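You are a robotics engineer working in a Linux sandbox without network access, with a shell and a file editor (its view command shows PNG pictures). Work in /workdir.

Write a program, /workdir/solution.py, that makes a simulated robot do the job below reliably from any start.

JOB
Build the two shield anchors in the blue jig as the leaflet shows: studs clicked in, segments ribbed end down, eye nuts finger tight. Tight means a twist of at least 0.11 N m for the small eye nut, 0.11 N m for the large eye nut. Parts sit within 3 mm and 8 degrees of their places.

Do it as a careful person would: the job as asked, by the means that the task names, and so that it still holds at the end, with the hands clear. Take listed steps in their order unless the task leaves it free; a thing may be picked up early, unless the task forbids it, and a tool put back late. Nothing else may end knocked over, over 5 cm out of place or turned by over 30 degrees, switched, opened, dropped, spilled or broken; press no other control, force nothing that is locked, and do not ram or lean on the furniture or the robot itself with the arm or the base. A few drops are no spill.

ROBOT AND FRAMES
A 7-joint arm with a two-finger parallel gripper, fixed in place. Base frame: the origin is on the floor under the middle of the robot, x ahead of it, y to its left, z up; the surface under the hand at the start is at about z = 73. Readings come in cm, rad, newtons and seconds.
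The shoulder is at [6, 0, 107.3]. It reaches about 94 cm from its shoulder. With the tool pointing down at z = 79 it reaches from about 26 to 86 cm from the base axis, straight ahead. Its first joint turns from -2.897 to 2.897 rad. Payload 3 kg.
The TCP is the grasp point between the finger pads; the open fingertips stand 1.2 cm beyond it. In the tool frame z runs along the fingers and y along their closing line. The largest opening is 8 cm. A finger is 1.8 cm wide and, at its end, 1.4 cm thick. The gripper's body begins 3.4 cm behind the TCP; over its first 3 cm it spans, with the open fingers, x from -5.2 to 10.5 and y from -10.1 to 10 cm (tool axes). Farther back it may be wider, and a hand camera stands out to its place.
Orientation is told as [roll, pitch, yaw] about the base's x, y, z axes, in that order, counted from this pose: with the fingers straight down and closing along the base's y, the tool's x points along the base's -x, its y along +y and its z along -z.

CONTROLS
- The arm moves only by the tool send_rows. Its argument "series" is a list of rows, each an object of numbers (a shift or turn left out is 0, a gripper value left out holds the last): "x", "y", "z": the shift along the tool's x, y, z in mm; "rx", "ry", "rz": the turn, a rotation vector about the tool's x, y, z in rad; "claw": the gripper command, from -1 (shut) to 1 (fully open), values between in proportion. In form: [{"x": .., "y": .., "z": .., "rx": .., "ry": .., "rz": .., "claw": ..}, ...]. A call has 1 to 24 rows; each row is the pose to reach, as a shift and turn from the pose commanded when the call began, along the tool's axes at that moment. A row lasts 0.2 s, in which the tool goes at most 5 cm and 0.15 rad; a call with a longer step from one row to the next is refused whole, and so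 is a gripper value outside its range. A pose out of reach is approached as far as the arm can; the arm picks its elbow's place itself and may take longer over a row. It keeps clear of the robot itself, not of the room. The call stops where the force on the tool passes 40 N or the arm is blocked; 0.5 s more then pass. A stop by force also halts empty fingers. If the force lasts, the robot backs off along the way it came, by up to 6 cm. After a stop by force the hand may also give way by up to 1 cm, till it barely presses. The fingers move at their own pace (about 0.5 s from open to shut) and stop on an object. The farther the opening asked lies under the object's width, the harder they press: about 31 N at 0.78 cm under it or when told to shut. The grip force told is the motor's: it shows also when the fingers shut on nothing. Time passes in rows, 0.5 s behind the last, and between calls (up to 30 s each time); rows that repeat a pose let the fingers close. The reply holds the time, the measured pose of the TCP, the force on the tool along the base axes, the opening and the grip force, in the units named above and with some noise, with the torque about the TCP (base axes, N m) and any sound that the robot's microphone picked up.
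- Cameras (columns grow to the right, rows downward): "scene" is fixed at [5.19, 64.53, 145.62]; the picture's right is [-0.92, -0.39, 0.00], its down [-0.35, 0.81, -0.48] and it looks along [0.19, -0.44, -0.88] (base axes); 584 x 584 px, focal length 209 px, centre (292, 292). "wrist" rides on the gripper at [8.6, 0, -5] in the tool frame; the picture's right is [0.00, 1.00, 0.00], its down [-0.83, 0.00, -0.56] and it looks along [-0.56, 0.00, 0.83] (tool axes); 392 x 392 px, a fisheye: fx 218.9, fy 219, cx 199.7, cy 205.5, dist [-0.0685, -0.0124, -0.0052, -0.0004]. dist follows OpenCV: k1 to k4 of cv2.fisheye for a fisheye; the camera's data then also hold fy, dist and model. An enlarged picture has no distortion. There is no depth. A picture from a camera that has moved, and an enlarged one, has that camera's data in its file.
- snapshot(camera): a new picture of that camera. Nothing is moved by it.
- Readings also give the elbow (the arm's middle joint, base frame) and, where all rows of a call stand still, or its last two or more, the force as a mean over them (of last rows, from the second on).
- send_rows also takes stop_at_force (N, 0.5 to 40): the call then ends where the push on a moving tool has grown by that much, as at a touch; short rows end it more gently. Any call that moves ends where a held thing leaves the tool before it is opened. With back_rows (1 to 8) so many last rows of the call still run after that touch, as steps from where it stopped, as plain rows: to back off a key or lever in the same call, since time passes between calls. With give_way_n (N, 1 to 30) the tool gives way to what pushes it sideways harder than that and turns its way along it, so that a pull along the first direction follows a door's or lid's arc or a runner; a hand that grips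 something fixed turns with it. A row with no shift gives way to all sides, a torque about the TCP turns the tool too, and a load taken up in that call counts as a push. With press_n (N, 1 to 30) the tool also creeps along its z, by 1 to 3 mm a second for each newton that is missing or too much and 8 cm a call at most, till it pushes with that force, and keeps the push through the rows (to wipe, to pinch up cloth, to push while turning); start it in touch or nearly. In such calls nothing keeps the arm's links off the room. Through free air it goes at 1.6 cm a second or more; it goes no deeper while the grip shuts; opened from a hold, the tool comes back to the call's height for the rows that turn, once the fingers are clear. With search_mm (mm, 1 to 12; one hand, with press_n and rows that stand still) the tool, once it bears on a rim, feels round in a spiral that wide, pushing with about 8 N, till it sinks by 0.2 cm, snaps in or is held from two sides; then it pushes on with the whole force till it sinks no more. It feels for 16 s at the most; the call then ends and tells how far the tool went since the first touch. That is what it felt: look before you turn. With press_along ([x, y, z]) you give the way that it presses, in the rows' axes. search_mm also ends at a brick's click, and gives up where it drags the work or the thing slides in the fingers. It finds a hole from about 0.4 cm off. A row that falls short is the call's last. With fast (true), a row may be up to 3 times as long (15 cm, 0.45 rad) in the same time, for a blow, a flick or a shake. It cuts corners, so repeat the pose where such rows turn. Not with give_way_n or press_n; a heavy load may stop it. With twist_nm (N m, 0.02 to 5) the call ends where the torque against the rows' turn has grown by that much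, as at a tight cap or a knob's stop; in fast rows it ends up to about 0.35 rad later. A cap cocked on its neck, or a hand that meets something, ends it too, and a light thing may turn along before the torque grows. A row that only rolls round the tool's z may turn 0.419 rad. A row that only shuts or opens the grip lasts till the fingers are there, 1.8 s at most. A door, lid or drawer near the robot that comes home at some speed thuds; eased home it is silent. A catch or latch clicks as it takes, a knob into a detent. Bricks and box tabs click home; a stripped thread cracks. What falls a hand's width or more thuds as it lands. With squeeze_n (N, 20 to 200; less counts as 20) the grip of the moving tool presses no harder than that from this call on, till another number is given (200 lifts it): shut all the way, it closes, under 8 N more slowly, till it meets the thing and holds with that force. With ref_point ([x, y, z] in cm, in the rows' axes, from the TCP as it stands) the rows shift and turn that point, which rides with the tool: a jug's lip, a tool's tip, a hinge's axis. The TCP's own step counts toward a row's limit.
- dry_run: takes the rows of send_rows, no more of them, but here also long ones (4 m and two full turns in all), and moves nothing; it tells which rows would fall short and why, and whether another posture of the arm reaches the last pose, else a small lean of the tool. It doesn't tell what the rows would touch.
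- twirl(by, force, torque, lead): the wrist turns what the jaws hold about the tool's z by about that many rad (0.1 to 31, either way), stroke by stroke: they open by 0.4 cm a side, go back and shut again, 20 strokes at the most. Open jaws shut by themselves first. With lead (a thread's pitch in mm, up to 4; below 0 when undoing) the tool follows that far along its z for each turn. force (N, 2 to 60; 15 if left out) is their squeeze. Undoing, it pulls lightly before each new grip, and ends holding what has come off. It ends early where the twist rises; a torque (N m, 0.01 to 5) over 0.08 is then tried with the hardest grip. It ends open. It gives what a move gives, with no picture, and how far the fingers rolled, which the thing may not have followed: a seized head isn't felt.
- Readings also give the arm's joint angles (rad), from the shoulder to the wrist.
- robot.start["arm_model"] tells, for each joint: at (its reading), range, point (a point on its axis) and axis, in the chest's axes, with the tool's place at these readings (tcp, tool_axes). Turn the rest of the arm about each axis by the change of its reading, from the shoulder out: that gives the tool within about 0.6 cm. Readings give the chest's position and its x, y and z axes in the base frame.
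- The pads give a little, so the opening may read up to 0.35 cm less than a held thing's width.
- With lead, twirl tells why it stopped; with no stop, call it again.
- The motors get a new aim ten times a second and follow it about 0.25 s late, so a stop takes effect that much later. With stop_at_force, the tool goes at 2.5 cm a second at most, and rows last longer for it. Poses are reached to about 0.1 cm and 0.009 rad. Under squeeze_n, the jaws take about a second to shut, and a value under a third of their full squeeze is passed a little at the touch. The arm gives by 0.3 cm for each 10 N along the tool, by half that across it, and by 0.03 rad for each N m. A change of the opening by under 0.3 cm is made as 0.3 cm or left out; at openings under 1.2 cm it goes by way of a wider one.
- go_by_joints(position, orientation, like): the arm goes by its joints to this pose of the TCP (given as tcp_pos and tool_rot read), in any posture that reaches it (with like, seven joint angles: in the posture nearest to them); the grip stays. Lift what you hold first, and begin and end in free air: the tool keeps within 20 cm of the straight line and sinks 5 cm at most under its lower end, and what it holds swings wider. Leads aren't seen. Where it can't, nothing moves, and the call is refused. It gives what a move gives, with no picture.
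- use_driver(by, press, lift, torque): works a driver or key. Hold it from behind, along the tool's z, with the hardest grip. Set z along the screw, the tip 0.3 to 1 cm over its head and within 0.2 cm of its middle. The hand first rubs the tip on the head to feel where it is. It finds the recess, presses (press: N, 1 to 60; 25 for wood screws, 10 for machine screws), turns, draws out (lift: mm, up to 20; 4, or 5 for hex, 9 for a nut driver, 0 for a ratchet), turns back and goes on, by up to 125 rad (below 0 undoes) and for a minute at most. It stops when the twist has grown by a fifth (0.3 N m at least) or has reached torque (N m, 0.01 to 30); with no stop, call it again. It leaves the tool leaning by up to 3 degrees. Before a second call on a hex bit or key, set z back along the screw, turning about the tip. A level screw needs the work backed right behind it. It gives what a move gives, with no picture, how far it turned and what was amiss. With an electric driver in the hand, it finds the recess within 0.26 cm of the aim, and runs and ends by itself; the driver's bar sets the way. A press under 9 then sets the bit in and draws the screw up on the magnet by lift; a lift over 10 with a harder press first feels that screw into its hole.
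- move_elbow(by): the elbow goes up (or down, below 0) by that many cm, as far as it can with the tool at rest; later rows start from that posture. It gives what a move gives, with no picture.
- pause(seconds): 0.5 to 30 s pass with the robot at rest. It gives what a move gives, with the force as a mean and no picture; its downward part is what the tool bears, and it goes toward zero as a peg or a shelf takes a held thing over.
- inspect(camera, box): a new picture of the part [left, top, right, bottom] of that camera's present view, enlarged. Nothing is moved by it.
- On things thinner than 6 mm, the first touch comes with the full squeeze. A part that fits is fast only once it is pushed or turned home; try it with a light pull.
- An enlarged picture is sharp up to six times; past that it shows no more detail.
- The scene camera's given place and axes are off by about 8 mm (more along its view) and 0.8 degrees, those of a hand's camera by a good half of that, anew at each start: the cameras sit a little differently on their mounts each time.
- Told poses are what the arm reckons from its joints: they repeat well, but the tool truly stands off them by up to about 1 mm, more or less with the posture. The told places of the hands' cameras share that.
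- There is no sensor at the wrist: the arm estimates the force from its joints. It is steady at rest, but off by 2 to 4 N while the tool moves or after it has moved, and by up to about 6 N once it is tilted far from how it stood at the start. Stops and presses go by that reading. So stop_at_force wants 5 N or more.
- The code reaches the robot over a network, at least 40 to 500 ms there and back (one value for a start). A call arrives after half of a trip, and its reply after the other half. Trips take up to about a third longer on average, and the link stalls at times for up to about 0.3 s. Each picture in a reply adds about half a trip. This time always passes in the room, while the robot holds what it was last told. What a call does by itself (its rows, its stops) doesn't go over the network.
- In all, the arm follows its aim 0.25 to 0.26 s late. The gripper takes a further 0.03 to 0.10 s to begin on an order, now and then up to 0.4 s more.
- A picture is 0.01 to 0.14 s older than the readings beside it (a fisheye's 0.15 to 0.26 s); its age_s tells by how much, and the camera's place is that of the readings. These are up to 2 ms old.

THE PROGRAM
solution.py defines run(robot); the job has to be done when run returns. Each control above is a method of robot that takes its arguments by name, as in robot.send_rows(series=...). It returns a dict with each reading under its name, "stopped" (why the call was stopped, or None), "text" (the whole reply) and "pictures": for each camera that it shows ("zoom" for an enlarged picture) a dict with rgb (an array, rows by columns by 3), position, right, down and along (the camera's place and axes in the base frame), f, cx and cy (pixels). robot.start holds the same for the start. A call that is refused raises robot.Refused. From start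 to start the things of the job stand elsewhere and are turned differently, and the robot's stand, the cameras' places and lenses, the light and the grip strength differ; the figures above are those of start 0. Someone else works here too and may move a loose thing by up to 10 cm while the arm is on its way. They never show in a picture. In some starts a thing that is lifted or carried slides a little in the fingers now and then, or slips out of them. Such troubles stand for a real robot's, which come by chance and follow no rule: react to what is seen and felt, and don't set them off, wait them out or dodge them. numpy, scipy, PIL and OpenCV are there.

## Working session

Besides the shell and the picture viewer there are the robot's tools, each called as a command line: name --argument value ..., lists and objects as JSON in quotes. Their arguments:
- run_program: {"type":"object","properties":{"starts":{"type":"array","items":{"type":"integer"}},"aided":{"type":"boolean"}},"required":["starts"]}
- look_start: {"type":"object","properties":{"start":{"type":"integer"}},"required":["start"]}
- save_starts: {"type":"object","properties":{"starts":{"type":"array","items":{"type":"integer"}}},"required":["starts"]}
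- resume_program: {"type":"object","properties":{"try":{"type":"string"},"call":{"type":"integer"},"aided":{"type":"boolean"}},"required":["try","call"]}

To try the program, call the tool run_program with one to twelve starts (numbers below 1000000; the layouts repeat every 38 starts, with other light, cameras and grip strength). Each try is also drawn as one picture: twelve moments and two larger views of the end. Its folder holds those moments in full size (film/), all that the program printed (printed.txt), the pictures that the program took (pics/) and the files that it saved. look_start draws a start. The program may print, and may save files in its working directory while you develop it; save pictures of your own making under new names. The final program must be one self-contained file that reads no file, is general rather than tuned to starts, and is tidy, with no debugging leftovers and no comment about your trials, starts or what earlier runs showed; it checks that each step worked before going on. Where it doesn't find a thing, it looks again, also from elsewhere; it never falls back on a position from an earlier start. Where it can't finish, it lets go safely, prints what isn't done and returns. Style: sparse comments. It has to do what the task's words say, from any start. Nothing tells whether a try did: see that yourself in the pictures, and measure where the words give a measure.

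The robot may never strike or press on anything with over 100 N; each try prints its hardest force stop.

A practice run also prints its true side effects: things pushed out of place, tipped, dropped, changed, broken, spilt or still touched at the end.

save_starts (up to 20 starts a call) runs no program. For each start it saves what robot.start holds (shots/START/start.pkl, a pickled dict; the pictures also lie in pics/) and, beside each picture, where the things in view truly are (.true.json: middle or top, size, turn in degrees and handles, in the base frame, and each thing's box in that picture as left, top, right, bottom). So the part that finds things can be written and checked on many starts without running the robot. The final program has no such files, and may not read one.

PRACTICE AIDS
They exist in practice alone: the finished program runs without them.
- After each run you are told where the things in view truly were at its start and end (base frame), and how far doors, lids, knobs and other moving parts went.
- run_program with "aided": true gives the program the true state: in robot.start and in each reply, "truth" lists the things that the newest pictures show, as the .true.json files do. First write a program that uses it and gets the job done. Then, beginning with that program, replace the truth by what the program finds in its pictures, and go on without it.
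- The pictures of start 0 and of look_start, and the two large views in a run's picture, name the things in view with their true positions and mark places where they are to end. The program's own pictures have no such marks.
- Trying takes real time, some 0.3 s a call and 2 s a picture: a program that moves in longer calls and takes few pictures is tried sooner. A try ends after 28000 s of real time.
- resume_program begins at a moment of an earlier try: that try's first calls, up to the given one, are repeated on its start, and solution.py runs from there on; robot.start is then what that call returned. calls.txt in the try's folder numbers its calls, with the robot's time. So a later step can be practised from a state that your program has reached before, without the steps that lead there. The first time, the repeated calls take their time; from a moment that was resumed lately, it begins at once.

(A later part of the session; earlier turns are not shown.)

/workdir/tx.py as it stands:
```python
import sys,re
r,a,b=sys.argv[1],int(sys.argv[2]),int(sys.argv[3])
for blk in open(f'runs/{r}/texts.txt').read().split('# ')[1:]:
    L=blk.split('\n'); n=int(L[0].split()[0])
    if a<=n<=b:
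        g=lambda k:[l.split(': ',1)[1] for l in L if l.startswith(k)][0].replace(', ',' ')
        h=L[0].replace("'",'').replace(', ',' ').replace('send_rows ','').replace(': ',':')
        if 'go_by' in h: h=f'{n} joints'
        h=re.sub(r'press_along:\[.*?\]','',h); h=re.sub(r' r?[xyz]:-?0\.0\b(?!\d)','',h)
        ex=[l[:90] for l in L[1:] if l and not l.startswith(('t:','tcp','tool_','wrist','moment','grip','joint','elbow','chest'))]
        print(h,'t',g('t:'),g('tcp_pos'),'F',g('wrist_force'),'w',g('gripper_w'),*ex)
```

run_program --starts '[21,26,27,29,30,31,34,35,36,37,40,92]' --aided true

```text
start 21: the program ran to its end; ended at 1138 s after 897 calls; force stops 0; side effects: none; picture: runs/039_start21/film.png
truly, at the start (base frame, cm): small shield segment middle [4.0, 76.5, 77.6], turned -43.0 degrees; small shield segment middle [7.7, 73.1, 77.6], turned -43.0 degrees; small shield segment middle [11.3, 69.7, 77.6], turned -43.0 degrees; small spring band middle [21.4, 44.6, 73.5], turned -81.0 degrees; small shield ferrule middle [-3.8, 59.3, 74.5], turned -109.0 degrees; small shield washer middle [9.9, 60.0, 74.8], turned -43.0 degrees; large shield segment middle [35.4, 62.6, 77.3], turned -116.0 degrees; large shield segment middle [48.1, 30.6, 78.2], turned 86.0 degrees; large shield segment middle [62.1, 19.9, 77.3], turned 63.0 degrees; large spring band middle [71.8, 37.4, 73.5], turned -178.0 degrees; large shield ferrule middle [46.4, 53.1, 73.6], turned -130.0 degrees; large shield washer middle [52.5, 22.5, 74.8], turned -44.0 degrees; small cone stud middle [15.7, 65.6, 79.3], turned -43.0 degrees; small eye nut middle [28.7, 73.0, 74.2], turned 154.0 degrees; large cone stud middle [58.5, 27.9, 80.1], turned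 -44.0 degrees; large eye nut middle [47.1, 17.3, 75.4], turned -33.0 degrees
truly, at the end (base frame, cm): small shield segment middle [28.3, 56.6, 79.7], turned -45.0 degrees; small shield segment middle [27.8, 54.9, 79.7], turned -165.0 degrees; small spring band middle [27.6, 55.9, 80.2], turned -43.0 degrees; small shield washer middle [27.6, 55.8, 83.7], turned -61.0 degrees; large shield segment middle [35.6, 47.0, 80.3], turned 74.0 degrees; large shield segment middle [37.1, 45.5, 80.3], turned -165.0 degrees; large spring band middle [36.8, 46.7, 80.2], turned -149.0 degrees; large shield ferrule middle [36.8, 46.7, 84.2], turned -100.0 degrees; large shield washer middle [36.8, 46.7, 84.9], turned -15.0 degrees; small cone stud middle [27.6, 55.9, 79.8], turned -46.0 degrees; small eye nut middle [27.6, 55.9, 86.9], turned -157.0 degrees; large cone stud middle [36.8, 46.7, 80.6], turned -16.0 degrees; large eye nut middle [36.8, 46.7, 88.8], turned 71.0 degrees; shield anchor leaflet middle [56.0, 68.7, 86.3], turned -38.0 degrees; small shield parts board middle [4.8, 64.8, 74.3], turned -43.0 degrees
the small eye nut slipped out
the large segment slipped out
Both anchors are built and tight.
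real 1839 cpu 51 MB 296

start 26: the program ran to its end; ended at 1210 s after 821 calls; force stops 0; side effects: none; picture: runs/039_start26/film.png
truly, at the start (base frame, cm): small shield segment middle [35.6, 65.8, 77.6], turned -54.0 degrees; small shield segment middle [38.5, 61.7, 77.6], turned -54.0 degrees; small shield segment middle [41.4, 57.7, 77.6], turned -54.0 degrees; small spring band middle [56.1, 49.4, 73.5], turned -172.0 degrees; small shield ferrule middle [44.5, 24.4, 73.6], turned 88.0 degrees; small shield washer middle [38.0, 48.5, 74.8], turned -54.0 degrees; large shield segment middle [64.7, 37.1, 77.3], turned -121.0 degrees; large shield segment middle [66.9, 46.9, 77.3], turned 142.0 degrees; large shield segment middle [85.5, 23.8, 77.3], turned -3.0 degrees; large spring band middle [89.0, 10.7, 73.5], turned -152.0 degrees; large shield ferrule middle [62.7, 11.3, 74.5], turned 117.0 degrees; large shield washer middle [68.7, 8.4, 74.8], turned -56.0 degrees; small cone stud middle [44.8, 52.7, 79.3], turned -54.0 degrees; small eye nut middle [37.1, 33.7, 74.2], turned 119.0 degrees; large cone stud middle [75.6, 12.5, 80.1], turned -56.0 degrees; large eye nut middle [79.9, 29.9, 74.5], turned 48.0 degrees
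truly, at the end (base frame, cm): small shield segment middle [49.0, 40.7, 79.7], turned -165.0 degrees; small shield segment middle [49.5, 42.4, 79.7], turned -43.0 degrees; small shield segment middle [47.8, 42.0, 79.7], turned 75.0 degrees; small spring band middle [48.8, 41.8, 80.2], turned -167.0 degrees; small shield ferrule middle [48.8, 41.8, 83.0], turned 87.0 degrees; small shield washer middle [48.8, 41.7, 83.7], turned -61.0 degrees; large shield segment middle [58.9, 33.4, 80.4], turned -48.0 degrees; large shield segment middle [58.2, 31.3, 80.4], turned -168.0 degrees; large shield segment middle [56.7, 32.9, 80.4], turned 72.0 degrees; large spring band middle [58.0, 32.5, 80.3], turned 102.0 degrees; large shield ferrule middle [58.0, 32.5, 84.3], turned 161.0 degrees; large shield washer middle [57.9, 32.5, 85.1], turned -31.0 degrees; small cone stud middle [48.8, 41.7, 79.8], turned -59.0 degrees; small eye nut middle [48.8, 41.7, 86.9], turned -98.0 degrees; large eye nut middle [58.0, 32.5, 88.9], turned 12.0 degrees; large shield parts board middle [64.8, 14.2, 74.3], turned -56.0 degrees
Both anchors are built and tight.
real 1960 cpu 43 MB 315

start 27: the program ran to its end; ended at 1148 s after 828 calls; force stops 0; side effects: none; picture: runs/039_start27/film.png
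truly, at the start (base frame, cm): small shield segment middle [26.9, 69.4, 77.6], turned -45.0 degrees; small shield segment middle [30.5, 65.8, 77.6], turned -45.0 degrees; small shield segment middle [34.0, 62.3, 77.6], turned -45.0 degrees; small spring band middle [49.4, 56.1, 73.5], turned 99.0 degrees; small shield ferrule middle [41.8, 64.4, 73.6], turned -62.0 degrees; small shield washer middle [32.2, 52.7, 74.8], turned -45.0 degrees; large shield segment middle [66.1, 35.9, 77.3], turned 38.0 degrees; large shield segment middle [66.7, 15.4, 78.2], turned 43.0 degrees; large shield segment middle [73.0, 15.2, 78.2], turned -61.0 degrees; large spring band middle [36.6, 39.9, 73.5], turned 148.0 degrees; large shield ferrule middle [46.3, 28.9, 73.6], turned -155.0 degrees; large shield washer middle [68.6, 6.5, 74.8], turned -61.0 degrees; small cone stud middle [38.2, 58.0, 79.3], turned -45.0 degrees; small eye nut middle [17.2, 45.1, 74.2], turned -119.0 degrees; large cone stud middle [75.8, 10.0, 80.1], turned -61.0 degrees; large eye nut middle [60.0, 9.7, 75.4], turned 143.0 degrees
truly, at the end (base frame, cm): small spring band middle [45.3, 45.2, 80.2], turned 162.0 degrees; small shield washer middle [45.3, 45.3, 83.7], turned -60.0 degrees; large shield segment middle [53.3, 36.4, 80.3], turned 75.0 degrees; large shield segment middle [54.8, 34.9, 80.3], turned -165.0 degrees; large spring band middle [54.5, 36.1, 80.2], turned 147.0 degrees; large shield ferrule middle [54.5, 36.1, 84.2], turned -156.0 degrees; large shield washer middle [54.5, 36.1, 84.9], turned -31.0 degrees; small eye nut middle [45.3, 45.3, 86.9], turned 72.0 degrees; large cone stud middle [54.4, 36.1, 80.6], turned -45.0 degrees; large eye nut middle [54.4, 36.1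, 88.8], turned 43.0 degrees; shield anchor leaflet middle [66.2, 66.6, 86.3], turned -55.0 degrees; small shield parts board middle [27.2, 57.6, 74.3], turned -45.0 degrees
Both anchors are built and tight.
real 1875 cpu 128 MB 324

start 29: the program ran to its end; ended at 1515 s after 1062 calls; force stops 0; side effects: none; picture: runs/039_start29/film.png
truly, at the start (base frame, cm): small shield segment middle [21.8, 58.4, 77.6], turned -31.0 degrees; small shield segment middle [26.1, 55.9, 77.6], turned -31.0 degrees; small shield segment middle [30.4, 53.4, 77.6], turned -31.0 degrees; small spring band middle [47.9, 51.4, 73.5], turned 89.0 degrees; small shield washer middle [31.0, 43.6, 74.8], turned -31.0 degrees; large shield segment middle [54.9, 40.6, 77.3], turned 50.0 degrees; large shield segment middle [70.1, 19.2, 78.2], turned -45.0 degrees; large shield segment middle [73.6, 15.6, 78.2], turned -45.0 degrees; large spring band middle [46.3, 10.3, 73.5], turned -61.0 degrees; large shield ferrule middle [63.5, 35.5, 73.6], turned -4.0 degrees; large shield washer middle [71.8, 6.0, 74.8], turned -45.0 degrees; small cone stud middle [35.5, 50.2, 79.3], turned -31.0 degrees; small eye nut middle [40.5, 58.6, 74.2], turned 134.0 degrees; large cone stud middle [77.8, 11.3, 80.1], turned -45.0 degrees; large eye nut middle [40.8, 22.3, 74.5], turned 153.0 degrees; large shield parts board middle [66.8, 11.0, 74.3], turned -45.0 degrees
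truly, at the end (base frame, cm): small shield segment middle [45.5, 37.2, 79.7], turned -166.0 degrees; small spring band middle [45.2, 38.3, 80.2], turned 44.0 degrees; small shield washer middle [45.2, 38.2, 83.7], turned -46.0 degrees; large shield segment middle [54.8, 27.8, 80.3], turned -166.0 degrees; large shield segment middle [53.3, 29.3, 80.3], turned 76.0 degrees; large spring band middle [54.4, 29.0, 80.2], turned -63.0 degrees; large shield ferrule middle [54.5, 29.1, 84.2], turned -16.0 degrees; large shield washer middle [54.4, 29.0, 84.9], turned -15.0 degrees; small eye nut middle [45.3, 38.2, 86.9], turned -95.0 degrees; large eye nut middle [54.4, 29.0, 88.8], turned 26.0 degrees; shield anchor leaflet middle [67.3, 57.8, 86.3], turned -54.0 degrees; large shield parts board middle [66.9, 11.0, 74.3], turned -45.0 degrees; small shield parts board middle [25.0, 47.2, 74.3], turned -31.0 degrees
truly, parts that move: desk fan speed dial turns from 0 (shut) to 120 (open) degrees: 0 at the start, 0 to 0 on the way, 0 at the end
the small segment slipped out
the large segment slipped out
the small band wasn't gripped
the large ferrule slipped out
the large eye nut slipped out
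Both anchors are built and tight.
real 2226 cpu 62 MB 286

start 30: the program ran to its end; ended at 1706 s after 1126 calls; force stops 0; side effects: sh eye small on the floor; picture: runs/039_start30/film.png
truly, at the start (base frame, cm): small shield segment middle [26.9, 55.2, 77.6], turned -45.0 degrees; small shield segment middle [30.5, 51.7, 77.6], turned -45.0 degrees; small shield segment middle [34.0, 48.2, 77.6], turned -45.0 degrees; small spring band middle [19.1, 33.7, 73.5], turned -139.0 degrees; small shield ferrule middle [31.7, 16.6, 73.6], turned -108.0 degrees; small shield washer middle [32.2, 38.5, 74.8], turned -45.0 degrees; large shield segment middle [48.3, 16.0, 77.3], turned -119.0 degrees; large shield segment middle [74.3, 18.8, 77.3], turned -52.0 degrees; large shield segment middle [81.7, -5.5, 77.3], turned -125.0 degrees; large spring band middle [70.4, -6.2, 74.4], turned 151.0 degrees; large shield ferrule middle [53.3, -4.2, 73.6], turned 11.0 degrees; large shield washer middle [71.6, 1.4, 74.8], turned -40.0 degrees; small cone stud middle [38.2, 43.8, 79.3], turned -45.0 degrees; small eye nut middle [43.7, 50.1, 74.2], turned -124.0 degrees; large cone stud middle [77.1, 7.2, 80.1], turned -40.0 degrees; large eye nut middle [92.2, 3.9, 74.5], turned -113.0 degrees
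truly, at the end (base frame, cm): small shield segment middle [45.5, 30.1, 79.7], turned -165.0 degrees; small spring band middle [45.3, 31.2, 80.2], turned -120.0 degrees; small shield washer middle [45.3, 31.1, 83.8], turned -58.0 degrees; large shield segment middle [53.3, 22.2, 80.3], turned 75.0 degrees; large shield segment middle [54.8, 20.8, 80.3], turned -166.0 degrees; large spring band middle [54.5, 21.9, 80.2], turned -165.0 degrees; large shield washer middle [54.5, 21.9, 85.0], turned -15.0 degrees; small cone stud middle [45.3, 31.1, 79.8], turned -59.0 degrees; small eye nut middle [72.6, -76.7, 3.0], turned -50.0 degrees; large cone stud middle [54.4, 21.9, 80.6], turned -15.0 degrees; large eye nut middle [92.2, 3.9, 74.5], turned -113.0 degrees; large shield parts board middle [66.2, 5.9, 74.3], turned -40.0 degrees; shield anchor leaflet middle [73.7, 43.4, 86.3], turned -45.0 degrees
the small band slipped out
the small eye nut isn't in its place
Stopped: a small eye nut wasn't found.
Not done: small eye nut not fitted; large eye nut not fitted; small eye nut not tight; large eye nut not tight
real 2283 cpu 180 MB 317

start 31: the program ran to its end; ended at 1209 s after 826 calls; force stops 0; side effects: none; picture: runs/039_start31/film.png
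truly, at the start (base frame, cm): small shield segment middle [10.6, 77.9, 77.6], turned -43.0 degrees; small shield segment middle [14.3, 74.6, 77.6], turned -43.0 degrees; small shield segment middle [18.0, 71.2, 77.6], turned -43.0 degrees; small spring band middle [31.6, 67.1, 73.5], turned 134.0 degrees; small shield ferrule middle [24.1, 52.5, 73.6], turned 6.0 degrees; small shield washer middle [16.5, 61.5, 74.8], turned -43.0 degrees; large shield segment middle [26.6, 43.5, 77.3], turned 25.0 degrees; large shield segment middle [52.7, 25.1, 78.2], turned 88.0 degrees; large shield segment middle [62.6, 30.1, 78.2], turned -45.0 degrees; large spring band middle [51.4, 44.7, 73.5], turned 37.0 degrees; large shield ferrule middle [62.1, 44.5, 73.6], turned -106.0 degrees; large shield washer middle [60.7, 20.5, 74.8], turned -45.0 degrees; small cone stud middle [22.3, 67.0, 79.3], turned -43.0 degrees; small eye nut middle [10.6, 55.9, 75.1], turned 72.0 degrees; large cone stud middle [66.7, 25.8, 80.1], turned -45.0 degrees; large eye nut middle [78.8, 31.7, 74.5], turned 117.0 degrees
truly, at the end (base frame, cm): small spring band middle [34.7, 55.8, 80.2], turned 178.0 degrees; small shield washer middle [34.6, 55.9, 83.7], turned -75.0 degrees; large shield segment middle [44.2, 45.5, 80.3], turned -166.0 degrees; large shield segment middle [42.7, 47.0, 80.3], turned 75.0 degrees; large spring band middle [43.8, 46.6, 80.2], turned -72.0 degrees; large shield ferrule middle [43.9, 46.7, 84.2], turned -106.0 degrees; large shield washer middle [43.9, 46.7, 84.9], turned -16.0 degrees; small cone stud middle [34.6, 55.9, 79.8], turned -62.0 degrees; small eye nut middle [34.6, 55.9, 86.9], turned -161.0 degrees; large cone stud middle [43.8, 46.7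, 80.6], turned -31.0 degrees; large eye nut middle [43.8, 46.7, 88.8], turned 57.0 degrees; shield anchor leaflet middle [46.7, 72.6, 86.3], turned -45.0 degrees; small shield parts board middle [11.4, 66.2, 74.3], turned -43.0 degrees
the large segment slipped out
Both anchors are built and tight.
real 1895 cpu 41 MB 296

start 34: the program ran to its end; ended at 1282 s after 861 calls; force stops 0; side effects: none; picture: runs/039_start34/film.png
truly, at the start (base frame, cm): small shield segment middle [23.4, 72.9, 77.6], turned -45.0 degrees; small shield segment middle [26.9, 69.4, 77.6], turned -45.0 degrees; small shield segment middle [30.5, 65.8, 77.6], turned -45.0 degrees; small spring band middle [41.7, 57.4, 73.5], turned 62.0 degrees; small shield ferrule middle [16.1, 71.2, 74.2], turned 24.0 degrees; small shield washer middle [28.6, 56.2, 74.8], turned -45.0 degrees; large shield segment middle [58.4, 43.8, 77.3], turned 138.0 degrees; large shield segment middle [68.2, 29.2, 78.2], turned -32.0 degrees; large shield segment middle [71.4, 22.9, 78.2], turned 64.0 degrees; large spring band middle [57.0, 26.0, 74.4], turned -118.0 degrees; large shield ferrule middle [34.7, 34.3, 73.6], turned -28.0 degrees; large shield washer middle [72.8, 16.7, 74.8], turned -32.0 degrees; small cone stud middle [34.6, 61.5, 79.3], turned -45.0 degrees; small eye nut middle [24.0, 42.6, 74.2], turned -165.0 degrees; large cone stud middle [77.5, 23.3, 80.1], turned -32.0 degrees; large eye nut middle [61.3, 12.2, 75.0], turned 136.0 degrees
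truly, at the end (base frame, cm): small shield segment middle [42.0, 47.8, 79.7], turned -163.0 degrees; small spring band middle [41.6, 48.8, 80.2], turned 110.0 degrees; small shield washer middle [41.7, 48.8, 83.7], turned -60.0 degrees; large shield segment middle [49.7, 39.9, 80.3], turned 75.0 degrees; large shield segment middle [51.2, 38.4, 80.3], turned -164.0 degrees; large spring band middle [50.9, 39.6, 80.2], turned -103.0 degrees; large shield ferrule middle [50.9, 39.7, 84.2], turned -45.0 degrees; large shield washer middle [50.9, 39.7, 84.9], turned 0.0 degrees; small eye nut middle [41.7, 48.8, 86.9], turned -79.0 degrees; large cone stud middle [50.9, 39.6, 80.6], turned 0.0 degrees; large eye nut middle [50.9, 39.6, 88.8], turned 41.0 degrees; shield anchor leaflet middle [55.2, 71.9, 86.3], turned -31.0 degrees
the large segment slipped out
Both anchors are built and tight.
real 2033 cpu 60 MB 290

start 35: the program ran to its end; ended at 1229 s after 845 calls; force stops 0; side effects: none; picture: runs/039_start35/film.png
truly, at the start (base frame, cm): small shield segment middle [24.1, 80.2, 77.6], turned -45.0 degrees; small shield segment middle [27.6, 76.7, 77.6], turned -45.0 degrees; small shield segment middle [31.2, 73.1, 77.6], turned -45.0 degrees; small spring band middle [25.3, 67.9, 74.4], turned -64.0 degrees; small shield ferrule middle [23.6, 39.6, 73.6], turned 18.0 degrees; small shield washer middle [29.3, 63.5, 74.8], turned -45.0 degrees; large shield segment middle [30.5, 38.1, 77.3], turned 173.0 degrees; large shield segment middle [43.3, 53.5, 77.3], turned -115.0 degrees; large shield segment middle [66.5, 30.8, 77.3], turned 26.0 degrees; large spring band middle [50.5, 47.3, 73.5], turned 49.0 degrees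; large shield ferrule middle [60.5, 37.4, 73.6], turned 108.0 degrees; large shield washer middle [63.5, 13.3, 74.8], turned -42.0 degrees; small cone stud middle [35.3, 68.8, 79.3], turned -45.0 degrees; small eye nut middle [10.2, 49.4, 74.2], turned -92.0 degrees; large cone stud middle [69.2, 18.9, 80.1], turned -42.0 degrees; large eye nut middle [77.5, 31.3, 74.5], turned -174.0 degrees
truly, at the end (base frame, cm): small shield segment middle [35.4, 49.5, 79.7], turned -45.0 degrees; small shield segment middle [34.9, 47.8, 79.7], turned -165.0 degrees; small shield segment middle [33.7, 49.0, 79.7], turned 74.0 degrees; small spring band middle [34.6, 48.7, 80.2], turned -29.0 degrees; small shield washer middle [34.6, 48.8, 83.7], turned -60.0 degrees; large shield segment middle [42.7, 39.9, 80.3], turned 75.0 degrees; large shield segment middle [44.2, 38.4, 80.3], turned -165.0 degrees; large spring band middle [43.9, 39.6, 80.2], turned 120.0 degrees; large shield ferrule middle [43.9, 39.6, 84.2], turned 123.0 degrees; large shield washer middle [43.9, 39.6, 84.9], turned -15.0 degrees; small cone stud middle [34.6, 48.8, 79.8], turned -61.0 degrees; small eye nut middle [34.6, 48.8, 86.9], turned -169.0 degrees; large cone stud middle [43.8, 39.6, 80.6], turned -14.0 degrees; large eye nut middle [43.8, 39.6, 88.8], turned 73.0 degrees; shield anchor leaflet middle [64.5, 57.0, 86.3], turned -44.0 degrees
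the large band slipped out
Both anchors are built and tight.
real 1952 cpu 41 MB 319

start 36: the program ran to its end; ended at 1563 s after 1132 calls; force stops 0; side effects: none; picture: runs/039_start36/film.png
truly, at the start (base frame, cm): small shield segment middle [21.5, 72.8, 77.6], turned -47.0 degrees; small shield segment middle [24.9, 69.1, 77.6], turned -47.0 degrees; small shield segment middle [28.3, 65.5, 77.6], turned -47.0 degrees; small spring band middle [8.7, 58.1, 74.3], turned 118.0 degrees; small shield ferrule middle [26.0, 37.3, 73.6], turned -156.0 degrees; small shield washer middle [26.2, 55.9, 74.8], turned -47.0 degrees; large shield segment middle [43.5, 58.6, 77.3], turned -9.0 degrees; large shield segment middle [64.3, 31.8, 78.2], turned -38.0 degrees; large shield segment middle [68.2, 28.7, 78.2], turned -38.0 degrees; large spring band middle [73.7, 39.6, 73.5], turned -117.0 degrees; large shield ferrule middle [76.9, 8.1, 73.6], turned 133.0 degrees; large shield washer middle [67.6, 19.0, 74.8], turned -38.0 degrees; small cone stud middle [32.3, 61.0, 79.3], turned -47.0 degrees; small eye nut middle [37.2, 39.6, 74.2], turned -166.0 degrees; large cone stud middle [72.9, 25.0, 80.1], turned -38.0 degrees; large eye nut middle [64.0, 9.7, 75.3], turned -1.0 degrees
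truly, at the end (base frame, cm): small shield segment middle [21.5, 72.8, 77.6], turned -47.0 degrees; small shield segment middle [24.9, 69.1, 77.6], turned -47.0 degrees; small shield segment middle [28.3, 65.5, 77.6], turned -47.0 degrees; small spring band middle [8.7, 58.1, 74.3], turned 118.0 degrees; small shield ferrule middle [26.0, 37.3, 73.6], turned -156.0 degrees; small shield washer middle [26.2, 55.9, 74.8], turned -47.0 degrees; large shield segment middle [43.5, 58.6, 77.3], turned -9.0 degrees; large shield segment middle [64.3, 31.8, 78.2], turned -38.0 degrees; large shield segment middle [68.2, 28.7, 78.2], turned -38.0 degrees; large spring band middle [73.7, 39.6, 73.5], turned -117.0 degrees; large shield ferrule middle [76.9, 8.1, 73.6], turned 133.0 degrees; large shield washer middle [67.6, 19.0, 74.8], turned -38.0 degrees; small cone stud middle [50.7, 65.5, 74.0], turned 39.0 degrees; small eye nut middle [37.2, 39.6, 74.2], turned -166.0 degrees; large cone stud middle [72.9, 25.0, 80.1], turned -38.0 degrees; large eye nut middle [64.0, 9.7, 75.3], turned -1.0 degrees
the small stud slipped out
the small stud can't be gripped where it lies
the small stud can't be gripped where it lies
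the small stud can't be gripped where it lies
the small stud was shoved aside
the small stud was shoved aside
the small stud was shoved aside
the small stud was shoved aside
the small stud was shoved aside
the small stud was shoved aside
the small stud was shoved aside
Stopped: the small stud couldn't be fitted.
Not done: small segment not fitted; large segment not fitted; small segment not fitted; large stud not fitted; small segment not fitted; large segment not fitted; large segment not fitted; large washer not fitted; small washer not fitted; small eye nut not fitted; large eye nut not fitted; large band not fitted; small ferrule not fitted; small band not fitted; large ferrule not fitted; small stud not fitted; small eye nut not tight; large eye nut not tight
real 1896 cpu 175 MB 340

start 37: the program ran to its end; ended at 1173 s after 829 calls; force stops 0; side effects: none; picture: runs/039_start37/film.png
truly, at the start (base frame, cm): small shield segment middle [26.9, 55.2, 77.6], turned -45.0 degrees; small shield segment middle [30.5, 51.7, 77.6], turned -45.0 degrees; small shield segment middle [34.0, 48.2, 77.6], turned -45.0 degrees; small spring band middle [35.0, 18.6, 73.5], turned -5.0 degrees; small shield ferrule middle [31.9, 57.9, 73.6], turned -137.0 degrees; small shield washer middle [32.2, 38.5, 74.8], turned -45.0 degrees; large shield segment middle [44.1, 16.2, 77.3], turned -165.0 degrees; large shield segment middle [61.0, 11.6, 78.2], turned 86.0 degrees; large shield segment middle [87.2, 8.3, 77.3], turned -172.0 degrees; large spring band middle [46.1, 10.6, 73.5], turned -125.0 degrees; large shield ferrule middle [59.4, 28.5, 73.6], turned 128.0 degrees; large shield washer middle [71.8, -1.0, 74.8], turned -45.0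 degrees; small cone stud middle [38.2, 43.8, 79.3], turned -45.0 degrees; small eye nut middle [55.1, 38.1, 74.2], turned 129.0 degrees; large cone stud middle [77.8, 4.3, 80.1], turned -45.0 degrees; large eye nut middle [65.3, -8.0, 75.3], turned -64.0 degrees
truly, at the end (base frame, cm): small spring band middle [45.3, 31.1, 80.2], turned -35.0 degrees; small shield washer middle [45.3, 31.1, 83.7], turned -60.0 degrees; large shield segment middle [55.4, 22.8, 80.4], turned -48.0 degrees; large shield segment middle [54.7, 20.7, 80.4], turned -168.0 degrees; large shield segment middle [53.2, 22.3, 80.4], turned 72.0 degrees; large spring band middle [54.4, 21.9, 80.3], turned -126.0 degrees; large shield ferrule middle [54.4, 21.9, 84.3], turned -175.0 degrees; large shield washer middle [54.4, 21.9, 85.1], turned -18.0 degrees; small eye nut middle [45.2, 31.1, 86.9], turned -112.0 degrees; large cone stud middle [54.4, 21.9, 80.7], turned -28.0 degrees; large eye nut middle [54.4, 21.9, 88.9], turned 14.0 degrees; shield anchor leaflet middle [67.0, 45.8, 86.3], turned -46.0 degrees; large shield parts board middle [66.8, 3.9, 74.3], turned -45.0 degrees
Both anchors are built and tight.
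real 1840 cpu 47 MB 300

start 40: the program ran to its end; ended at 1273 s after 879 calls; force stops 0; side effects: none; picture: runs/039_start40/film.png
truly, at the start (base frame, cm): small shield segment middle [35.1, 58.3, 77.6], turned -41.0 degrees; small shield segment middle [38.9, 54.9, 77.6], turned -41.0 degrees; small shield segment middle [42.6, 51.6, 77.6], turned -41.0 degrees; small spring band middle [47.0, 59.3, 73.5], turned 79.0 degrees; small shield ferrule middle [66.2, 42.5, 73.6], turned -167.0 degrees; small shield washer middle [41.4, 41.9, 74.8], turned -41.0 degrees; large shield segment middle [56.5, 20.9, 77.3], turned 83.0 degrees; large shield segment middle [60.3, 3.6, 77.3], turned -136.0 degrees; large shield segment middle [90.1, -3.6, 77.3], turned 3.0 degrees; large spring band middle [70.3, 18.7, 74.4], turned 111.0 degrees; large shield ferrule middle [71.4, 36.1, 73.6], turned 132.0 degrees; large shield washer middle [82.3, 6.5, 74.8], turned -57.0 degrees; small cone stud middle [47.1, 47.6, 79.3], turned -41.0 degrees; small eye nut middle [58.2, 50.0, 74.2], turned -69.0 degrees; large cone stud middle [89.3, 10.5, 80.1], turned -57.0 degrees; large eye nut middle [73.9, -8.0, 74.5], turned 150.0 degrees
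truly, at the end (base frame, cm): small shield segment middle [54.9, 34.9, 79.7], turned 76.0 degrees; small spring band middle [55.8, 34.6, 80.2], turned 13.0 degrees; small shield washer middle [55.8, 34.7, 83.7], turned -60.0 degrees; large shield segment middle [65.9, 26.4, 80.3], turned -42.0 degrees; large shield segment middle [65.3, 24.3, 80.3], turned -165.0 degrees; large shield segment middle [63.9, 25.8, 80.3], turned 75.0 degrees; large spring band middle [65.1, 25.4, 80.2], turned 47.0 degrees; large shield ferrule middle [65.1, 25.5, 84.2], turned -169.0 degrees; large shield washer middle [65.1, 25.5, 84.9], turned -31.0 degrees; small cone stud middle [55.9, 34.7, 79.8], turned -60.0 degrees; small eye nut middle [55.9, 34.7, 86.9], turned -112.0 degrees; large cone stud middle [65.0, 25.5, 80.6], turned -31.0 degrees; large eye nut middle [65.0, 25.5, 88.8], turned 26.0 degrees; large shield parts board middle [78.5, 12.3, 74.3], turned -57.0 degrees; shield anchor leaflet middle [79.9, 54.6, 86.3], turned -48.0 degrees
Both anchors are built and tight.
real 2075 cpu 46 MB 311

start 92: the program ran to its end; ended at 1740 s after 1254 calls; force stops 0; side effects: none; picture: runs/039_start92/film.png
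truly, at the start (base frame, cm): small shield segment middle [30.2, 72.9, 77.6], turned -46.0 degrees; small shield segment middle [33.7, 69.3, 77.6], turned -46.0 degrees; small shield segment middle [37.2, 65.7, 77.6], turned -46.0 degrees; small spring band middle [11.9, 51.9, 73.5], turned 161.0 degrees; small shield ferrule middle [41.4, 51.0, 74.0], turned -76.0 degrees; small shield washer middle [35.3, 56.1, 74.8], turned -46.0 degrees; large shield segment middle [63.2, 41.1, 77.3], turned 43.0 degrees; large shield segment middle [79.7, 34.6, 77.3], turned -53.0 degrees; large shield segment middle [72.4, 4.9, 77.3], turned 128.0 degrees; large spring band middle [60.5, 13.2, 74.4], turned 28.0 degrees; large shield ferrule middle [47.9, 32.1, 73.6], turned 156.0 degrees; large shield washer middle [71.8, 13.1, 74.8], turned -45.0 degrees; small cone stud middle [41.4, 61.4, 79.3], turned -46.0 degrees; small eye nut middle [39.9, 39.6, 74.2], turned 95.0 degrees; large cone stud middle [77.8, 18.4, 80.1], turned -45.0 degrees; large eye nut middle [81.6, 25.2, 74.5], turned 120.0 degrees
truly, at the end (base frame, cm): small shield segment middle [44.3, 45.5, 79.7], turned 76.0 degrees; small spring band middle [45.3, 45.2, 80.2], turned 30.0 degrees; small shield washer middle [45.2, 45.3, 83.7], turned -59.0 degrees; large shield segment middle [53.2, 36.4, 80.3], turned 76.0 degrees; large shield segment middle [54.8, 34.9, 80.3], turned -166.0 degrees; large spring band middle [54.4, 36.0, 80.2], turned 11.0 degrees; large shield ferrule middle [54.5, 36.1, 84.2], turned 170.0 degrees; large shield washer middle [54.5, 36.1, 84.9], turned -15.0 degrees; small eye nut middle [45.3, 45.3, 86.9], turned -98.0 degrees; large cone stud middle [54.4, 36.1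, 80.6], turned -29.0 degrees; large eye nut middle [54.4, 36.1, 88.8], turned 42.0 degrees; shield anchor leaflet middle [66.4, 64.2, 86.3], turned -54.0 degrees; large shield parts board middle [66.8, 18.0, 74.3], turned -45.0 degrees
the small segment slipped out
the small segment was shoved aside
the small segment was shoved aside
the small segment slipped out
the small segment was shoved aside
the small segment slipped out
Both anchors are built and tight.
real 2428 cpu 123 MB 315
```

```bash
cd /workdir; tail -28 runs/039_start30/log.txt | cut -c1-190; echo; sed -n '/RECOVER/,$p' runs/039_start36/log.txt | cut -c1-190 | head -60
```

```text
[670]   held w5.73 0.65 (wide 0.65) [ 0.02  0.01 -0.  ] [-0. -0.  0.] err[-0.07  0.01 -0.06] tilt 0/0
[672]   held w5.73 0.68 (wide 0.68) [ 0.    0.01 -0.  ] [-0.  0. -0.] err[ 0.03 -0.01 -0.01] tilt 0/1
[675]   lower 0.19 from [-0.02 -0.07  0.96] to [0.01 0.02] [ 2.  2. -5.] stopped in row 10: the force on the tool changed b ['heard: snap']
[676]   held w5.73 0.70 (wide 0.70) [-0.02  0.01 -0.01] [ 0. -0.  0.] err[-0.06 -0.01 -0.04] tilt 1/0
[676]   sunk True -0.23 [ 0.01 -0.   -0.  ]
[682]   confirm False 0.28 [-6.68 -0.13 10.66] err[-17.29  80.57  81.86] tilt 1/42
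[682] RECOVER the small eye nut isn't in its place
[727] collect: missing ['small eye nut'] cpu 59 settles 65 wrong [] []
[732]   lodged small eye nut 0.25 [-6.37 -0.46 10.84] err[-27.1  107.95  83.63] tilt 16/0
[860] collect: missing ['small eye nut'] cpu 101 settles 129 wrong [] [('large eye nut', 0.86, [92.3, 3.8, 74.5], 106)]
[997] collect: missing ['small eye nut'] cpu 140 settles 190 wrong [] [('large eye nut', 0.87, [92.3, 3.8, 74.5], 106)]
[1125] collect: missing ['small eye nut'] cpu 180 settles 252 wrong [] [('large eye nut', 0.86, [92.2, 3.9, 74.5], 106)]
[1125] EXC Traceback (most recent call last):
  File "solution.py", line 2258, in _
    try: old(self)
         ~~~^^^^^^
  File "solution.py", line 1817, in build
    self.mount(parts[kind])
    ~~~~~~~~~~^^^^^^^^^^^^^
  File "solution.py", line 2185, in <lambda>
    old=getattr(cls,name); setattr(cls,name,lambda *a,**k:f(old,*a,**k))
                                                          ~^^^^^^^^^^^^
  File "solution.py", line 2255, in _
    return old(self,shape)
  File "solution.py", line 1916, in mount
    raise Stuck(f"a {shape.name} wasn't found")
<run_path>.Stuck: a small eye nut wasn't found


[161] RECOVER the small stud slipped out
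[226] collect: missing [] cpu 21 settles 29 wrong [] [('small stud', 0.69, [47.5, 68.9, 74.0], 93)]
[226] RECOVER the small stud can't be gripped where it lies
[279] collect: missing [] cpu 27 settles 34 wrong [] [('small stud', 0.71, [47.5, 68.9, 74.1], 93)]
[279] RECOVER the small stud can't be gripped where it lies
[328] collect: missing ['small stud'] cpu 40 settles 65 wrong [] []
[333]   lodged small stud 0.28 [-6.86  1.4   7.12] err[ -4.97 -19.6   11.47] tilt 8/92
[485] fixed [('board', [-29.4, -5.7, 0.1], 0.6), ('board', [26.0, -3.6, 0.0], 0.63), ('chest', [-46.7, 1.0, 21.8], 0.86), ('leaflet', [-7.4, 18.8, 0.8], 0.79)]
[485] collect: missing [] cpu 73 settles 164 wrong [('small stud', 0.63)] 
[485] RECOVER the small stud can't be gripped where it lies
[538] collect: missing ['small stud'] cpu 86 settles 197 wrong [] []
[543]   lodged small stud 0.24 [-6.47  0.79  7.06] err[ -4.99 -19.82  11.46] tilt 2/92
[695] fixed [('board', [-29.4, -5.7, 0.1], 0.6), ('board', [26.0, -3.6, 0.0], 0.63), ('chest', [-46.7, 1.0, 21.8], 0.86), ('leaflet', [-7.4, 18.8, 0.8], 0.79)]
[695] collect: missing [] cpu 123 settles 293 wrong [('small stud', 0.58)] 
[695] pick small stud [-15.9  17.3   3.3] cost 10.2 open 3.6 low 0 lean 32
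[698]   review 0.48 0.67 [ 0.27  0.49 -0.41] err[ 0.23 -0.75  1.83] tilt 100/92
[698]   REPLAN
[698]   SHOVE small stud [-16.1  17.9   2.9] [-2. -0.  0.] 8 cost 0.8
[701]   review 0.64 0.66 [-0.19 -0.   -0.8 ] err[ 0.04 -0.75  1.03] tilt 99/92
[701]   SHOVE small stud [-16.2  17.7   2. ] [ 7.  0. -0.] 0 cost 1.3
[704]   review 0.51 0.53 [-0.5   0.62 -0.19] err[-0.47 -0.13  0.83] tilt 98/92
[704]   SHOVE small stud [-17.   17.8   1.9] [-2. -0.  0.] 8 cost 2.3
[707]   review 0.69 0.64 [ 0.47 -0.26 -0.54] err[ 0.   -0.39  0.29] tilt 95/92
[707]   SHOVE small stud [-16.5  18.    1.3] [-2. -0.  0.] 8 cost 2.4
[710]   review 0.67 0.67 [ 0.02  0.2  -0.15] err[ 0.02 -0.19  0.15] tilt 94/92
[715] RECOVER the small stud was shoved aside
[779] collect: missing [] cpu 141 settles 304 wrong [] [('small stud', 0.73, [46.2, 70.0, 74.0], 93)]
[779]   SHOVE small stud [-18.4  18.2   1.1] [ 4.  0. -0.] 0 cost 0.8
[782]   review 0.65 0.62 [0.07 0.04 0.11] err[ 0.07 -0.03  0.15] tilt 94/92
[787] RECOVER the small stud was shoved aside
[841] collect: missing [] cpu 147 settles 312 wrong [] [('small stud', 0.69, [48.4, 68.0, 74.0], 93)]
[841]   SHOVE small stud [-15.5  18.3   1.1] [-4. -0.  0.] 8 cost 7.9
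[844]   review 0.63 0.65 [-0.04 -0.15  0.1 ] err[ 0.02 -0.15  0.14] tilt 94/92
[849] RECOVER the small stud was shoved aside
[903] collect: missing [] cpu 153 settles 322 wrong [] [('small stud', 0.72, [45.5, 70.7, 74.1], 93)]
[903]   SHOVE small stud [-19.4  18.2   1.1] [ 4.  0. -0.] 0 cost 1.5
[906]   review 0.65 0.66 [0.08 0.07 0.08] err[ 0.07 -0.01  0.14] tilt 94/92
[911] RECOVER the small stud was shoved aside
[957] collect: missing [] cpu 158 settles 327 wrong [] [('small stud', 0.73, [48.8, 67.4, 74.1], 93)]
[957]   SHOVE small stud [-14.7  18.2   1.1] [-4. -0.  0.] 8 cost 3.1
[960]   review 0.65 0.66 [-0.01 -0.16  0.05] err[ 0.   -0.16  0.14] tilt 94/92
[965] RECOVER the small stud was shoved aside
[1027] collect: missing [] cpu 164 settles 335 wrong [] [('small stud', 0.73, [45.9, 70.2, 74.1], 93)]
[1027]   SHOVE small stud [-18.8  18.1   1.1] [ 7.  0. -0.] 0 cost 1.5
[1030]   review 0.62 0.61 [ 0.09 -0.01  0.08] err[ 0.06 -0.02  0.14] tilt 94/92
[1035] RECOVER the small stud was shoved aside
[1081] collect: missing [] cpu 170 settles 342 wrong [] [('small stud', 0.73, [49.4, 66.8, 74.1], 93)]
[1081]   SHOVE small stud [-13.9  18.2   1.1] [ 2.  0. -0.] 0 cost 0.8
[1084]   review 0.65 0.65 [ 0.08 -0.02  0.03] err[0.04 0.   0.13] tilt 94/92
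[1089] RECOVER the small stud was shoved aside
[1131] collect: missing [] cpu 175 settles 346 wrong [] [('small stud', 0.7, [50.7, 65.4, 74.1], 93)]
[1131] EXC Traceback (most recent call last):
  File "solution.py", line 2258, in _
    try: old(self)
         ~~~^^^^^^
  File "solution.py", line 1817, in build
    self.mount(parts[kind])
    ~~~~~~~~~~^^^^^^^^^^^^^
  File "solution.py", line 2185, in <lambda>
    old=getattr(cls,name); setattr(cls,name,lambda *a,**k:f(old,*a,**k))
```

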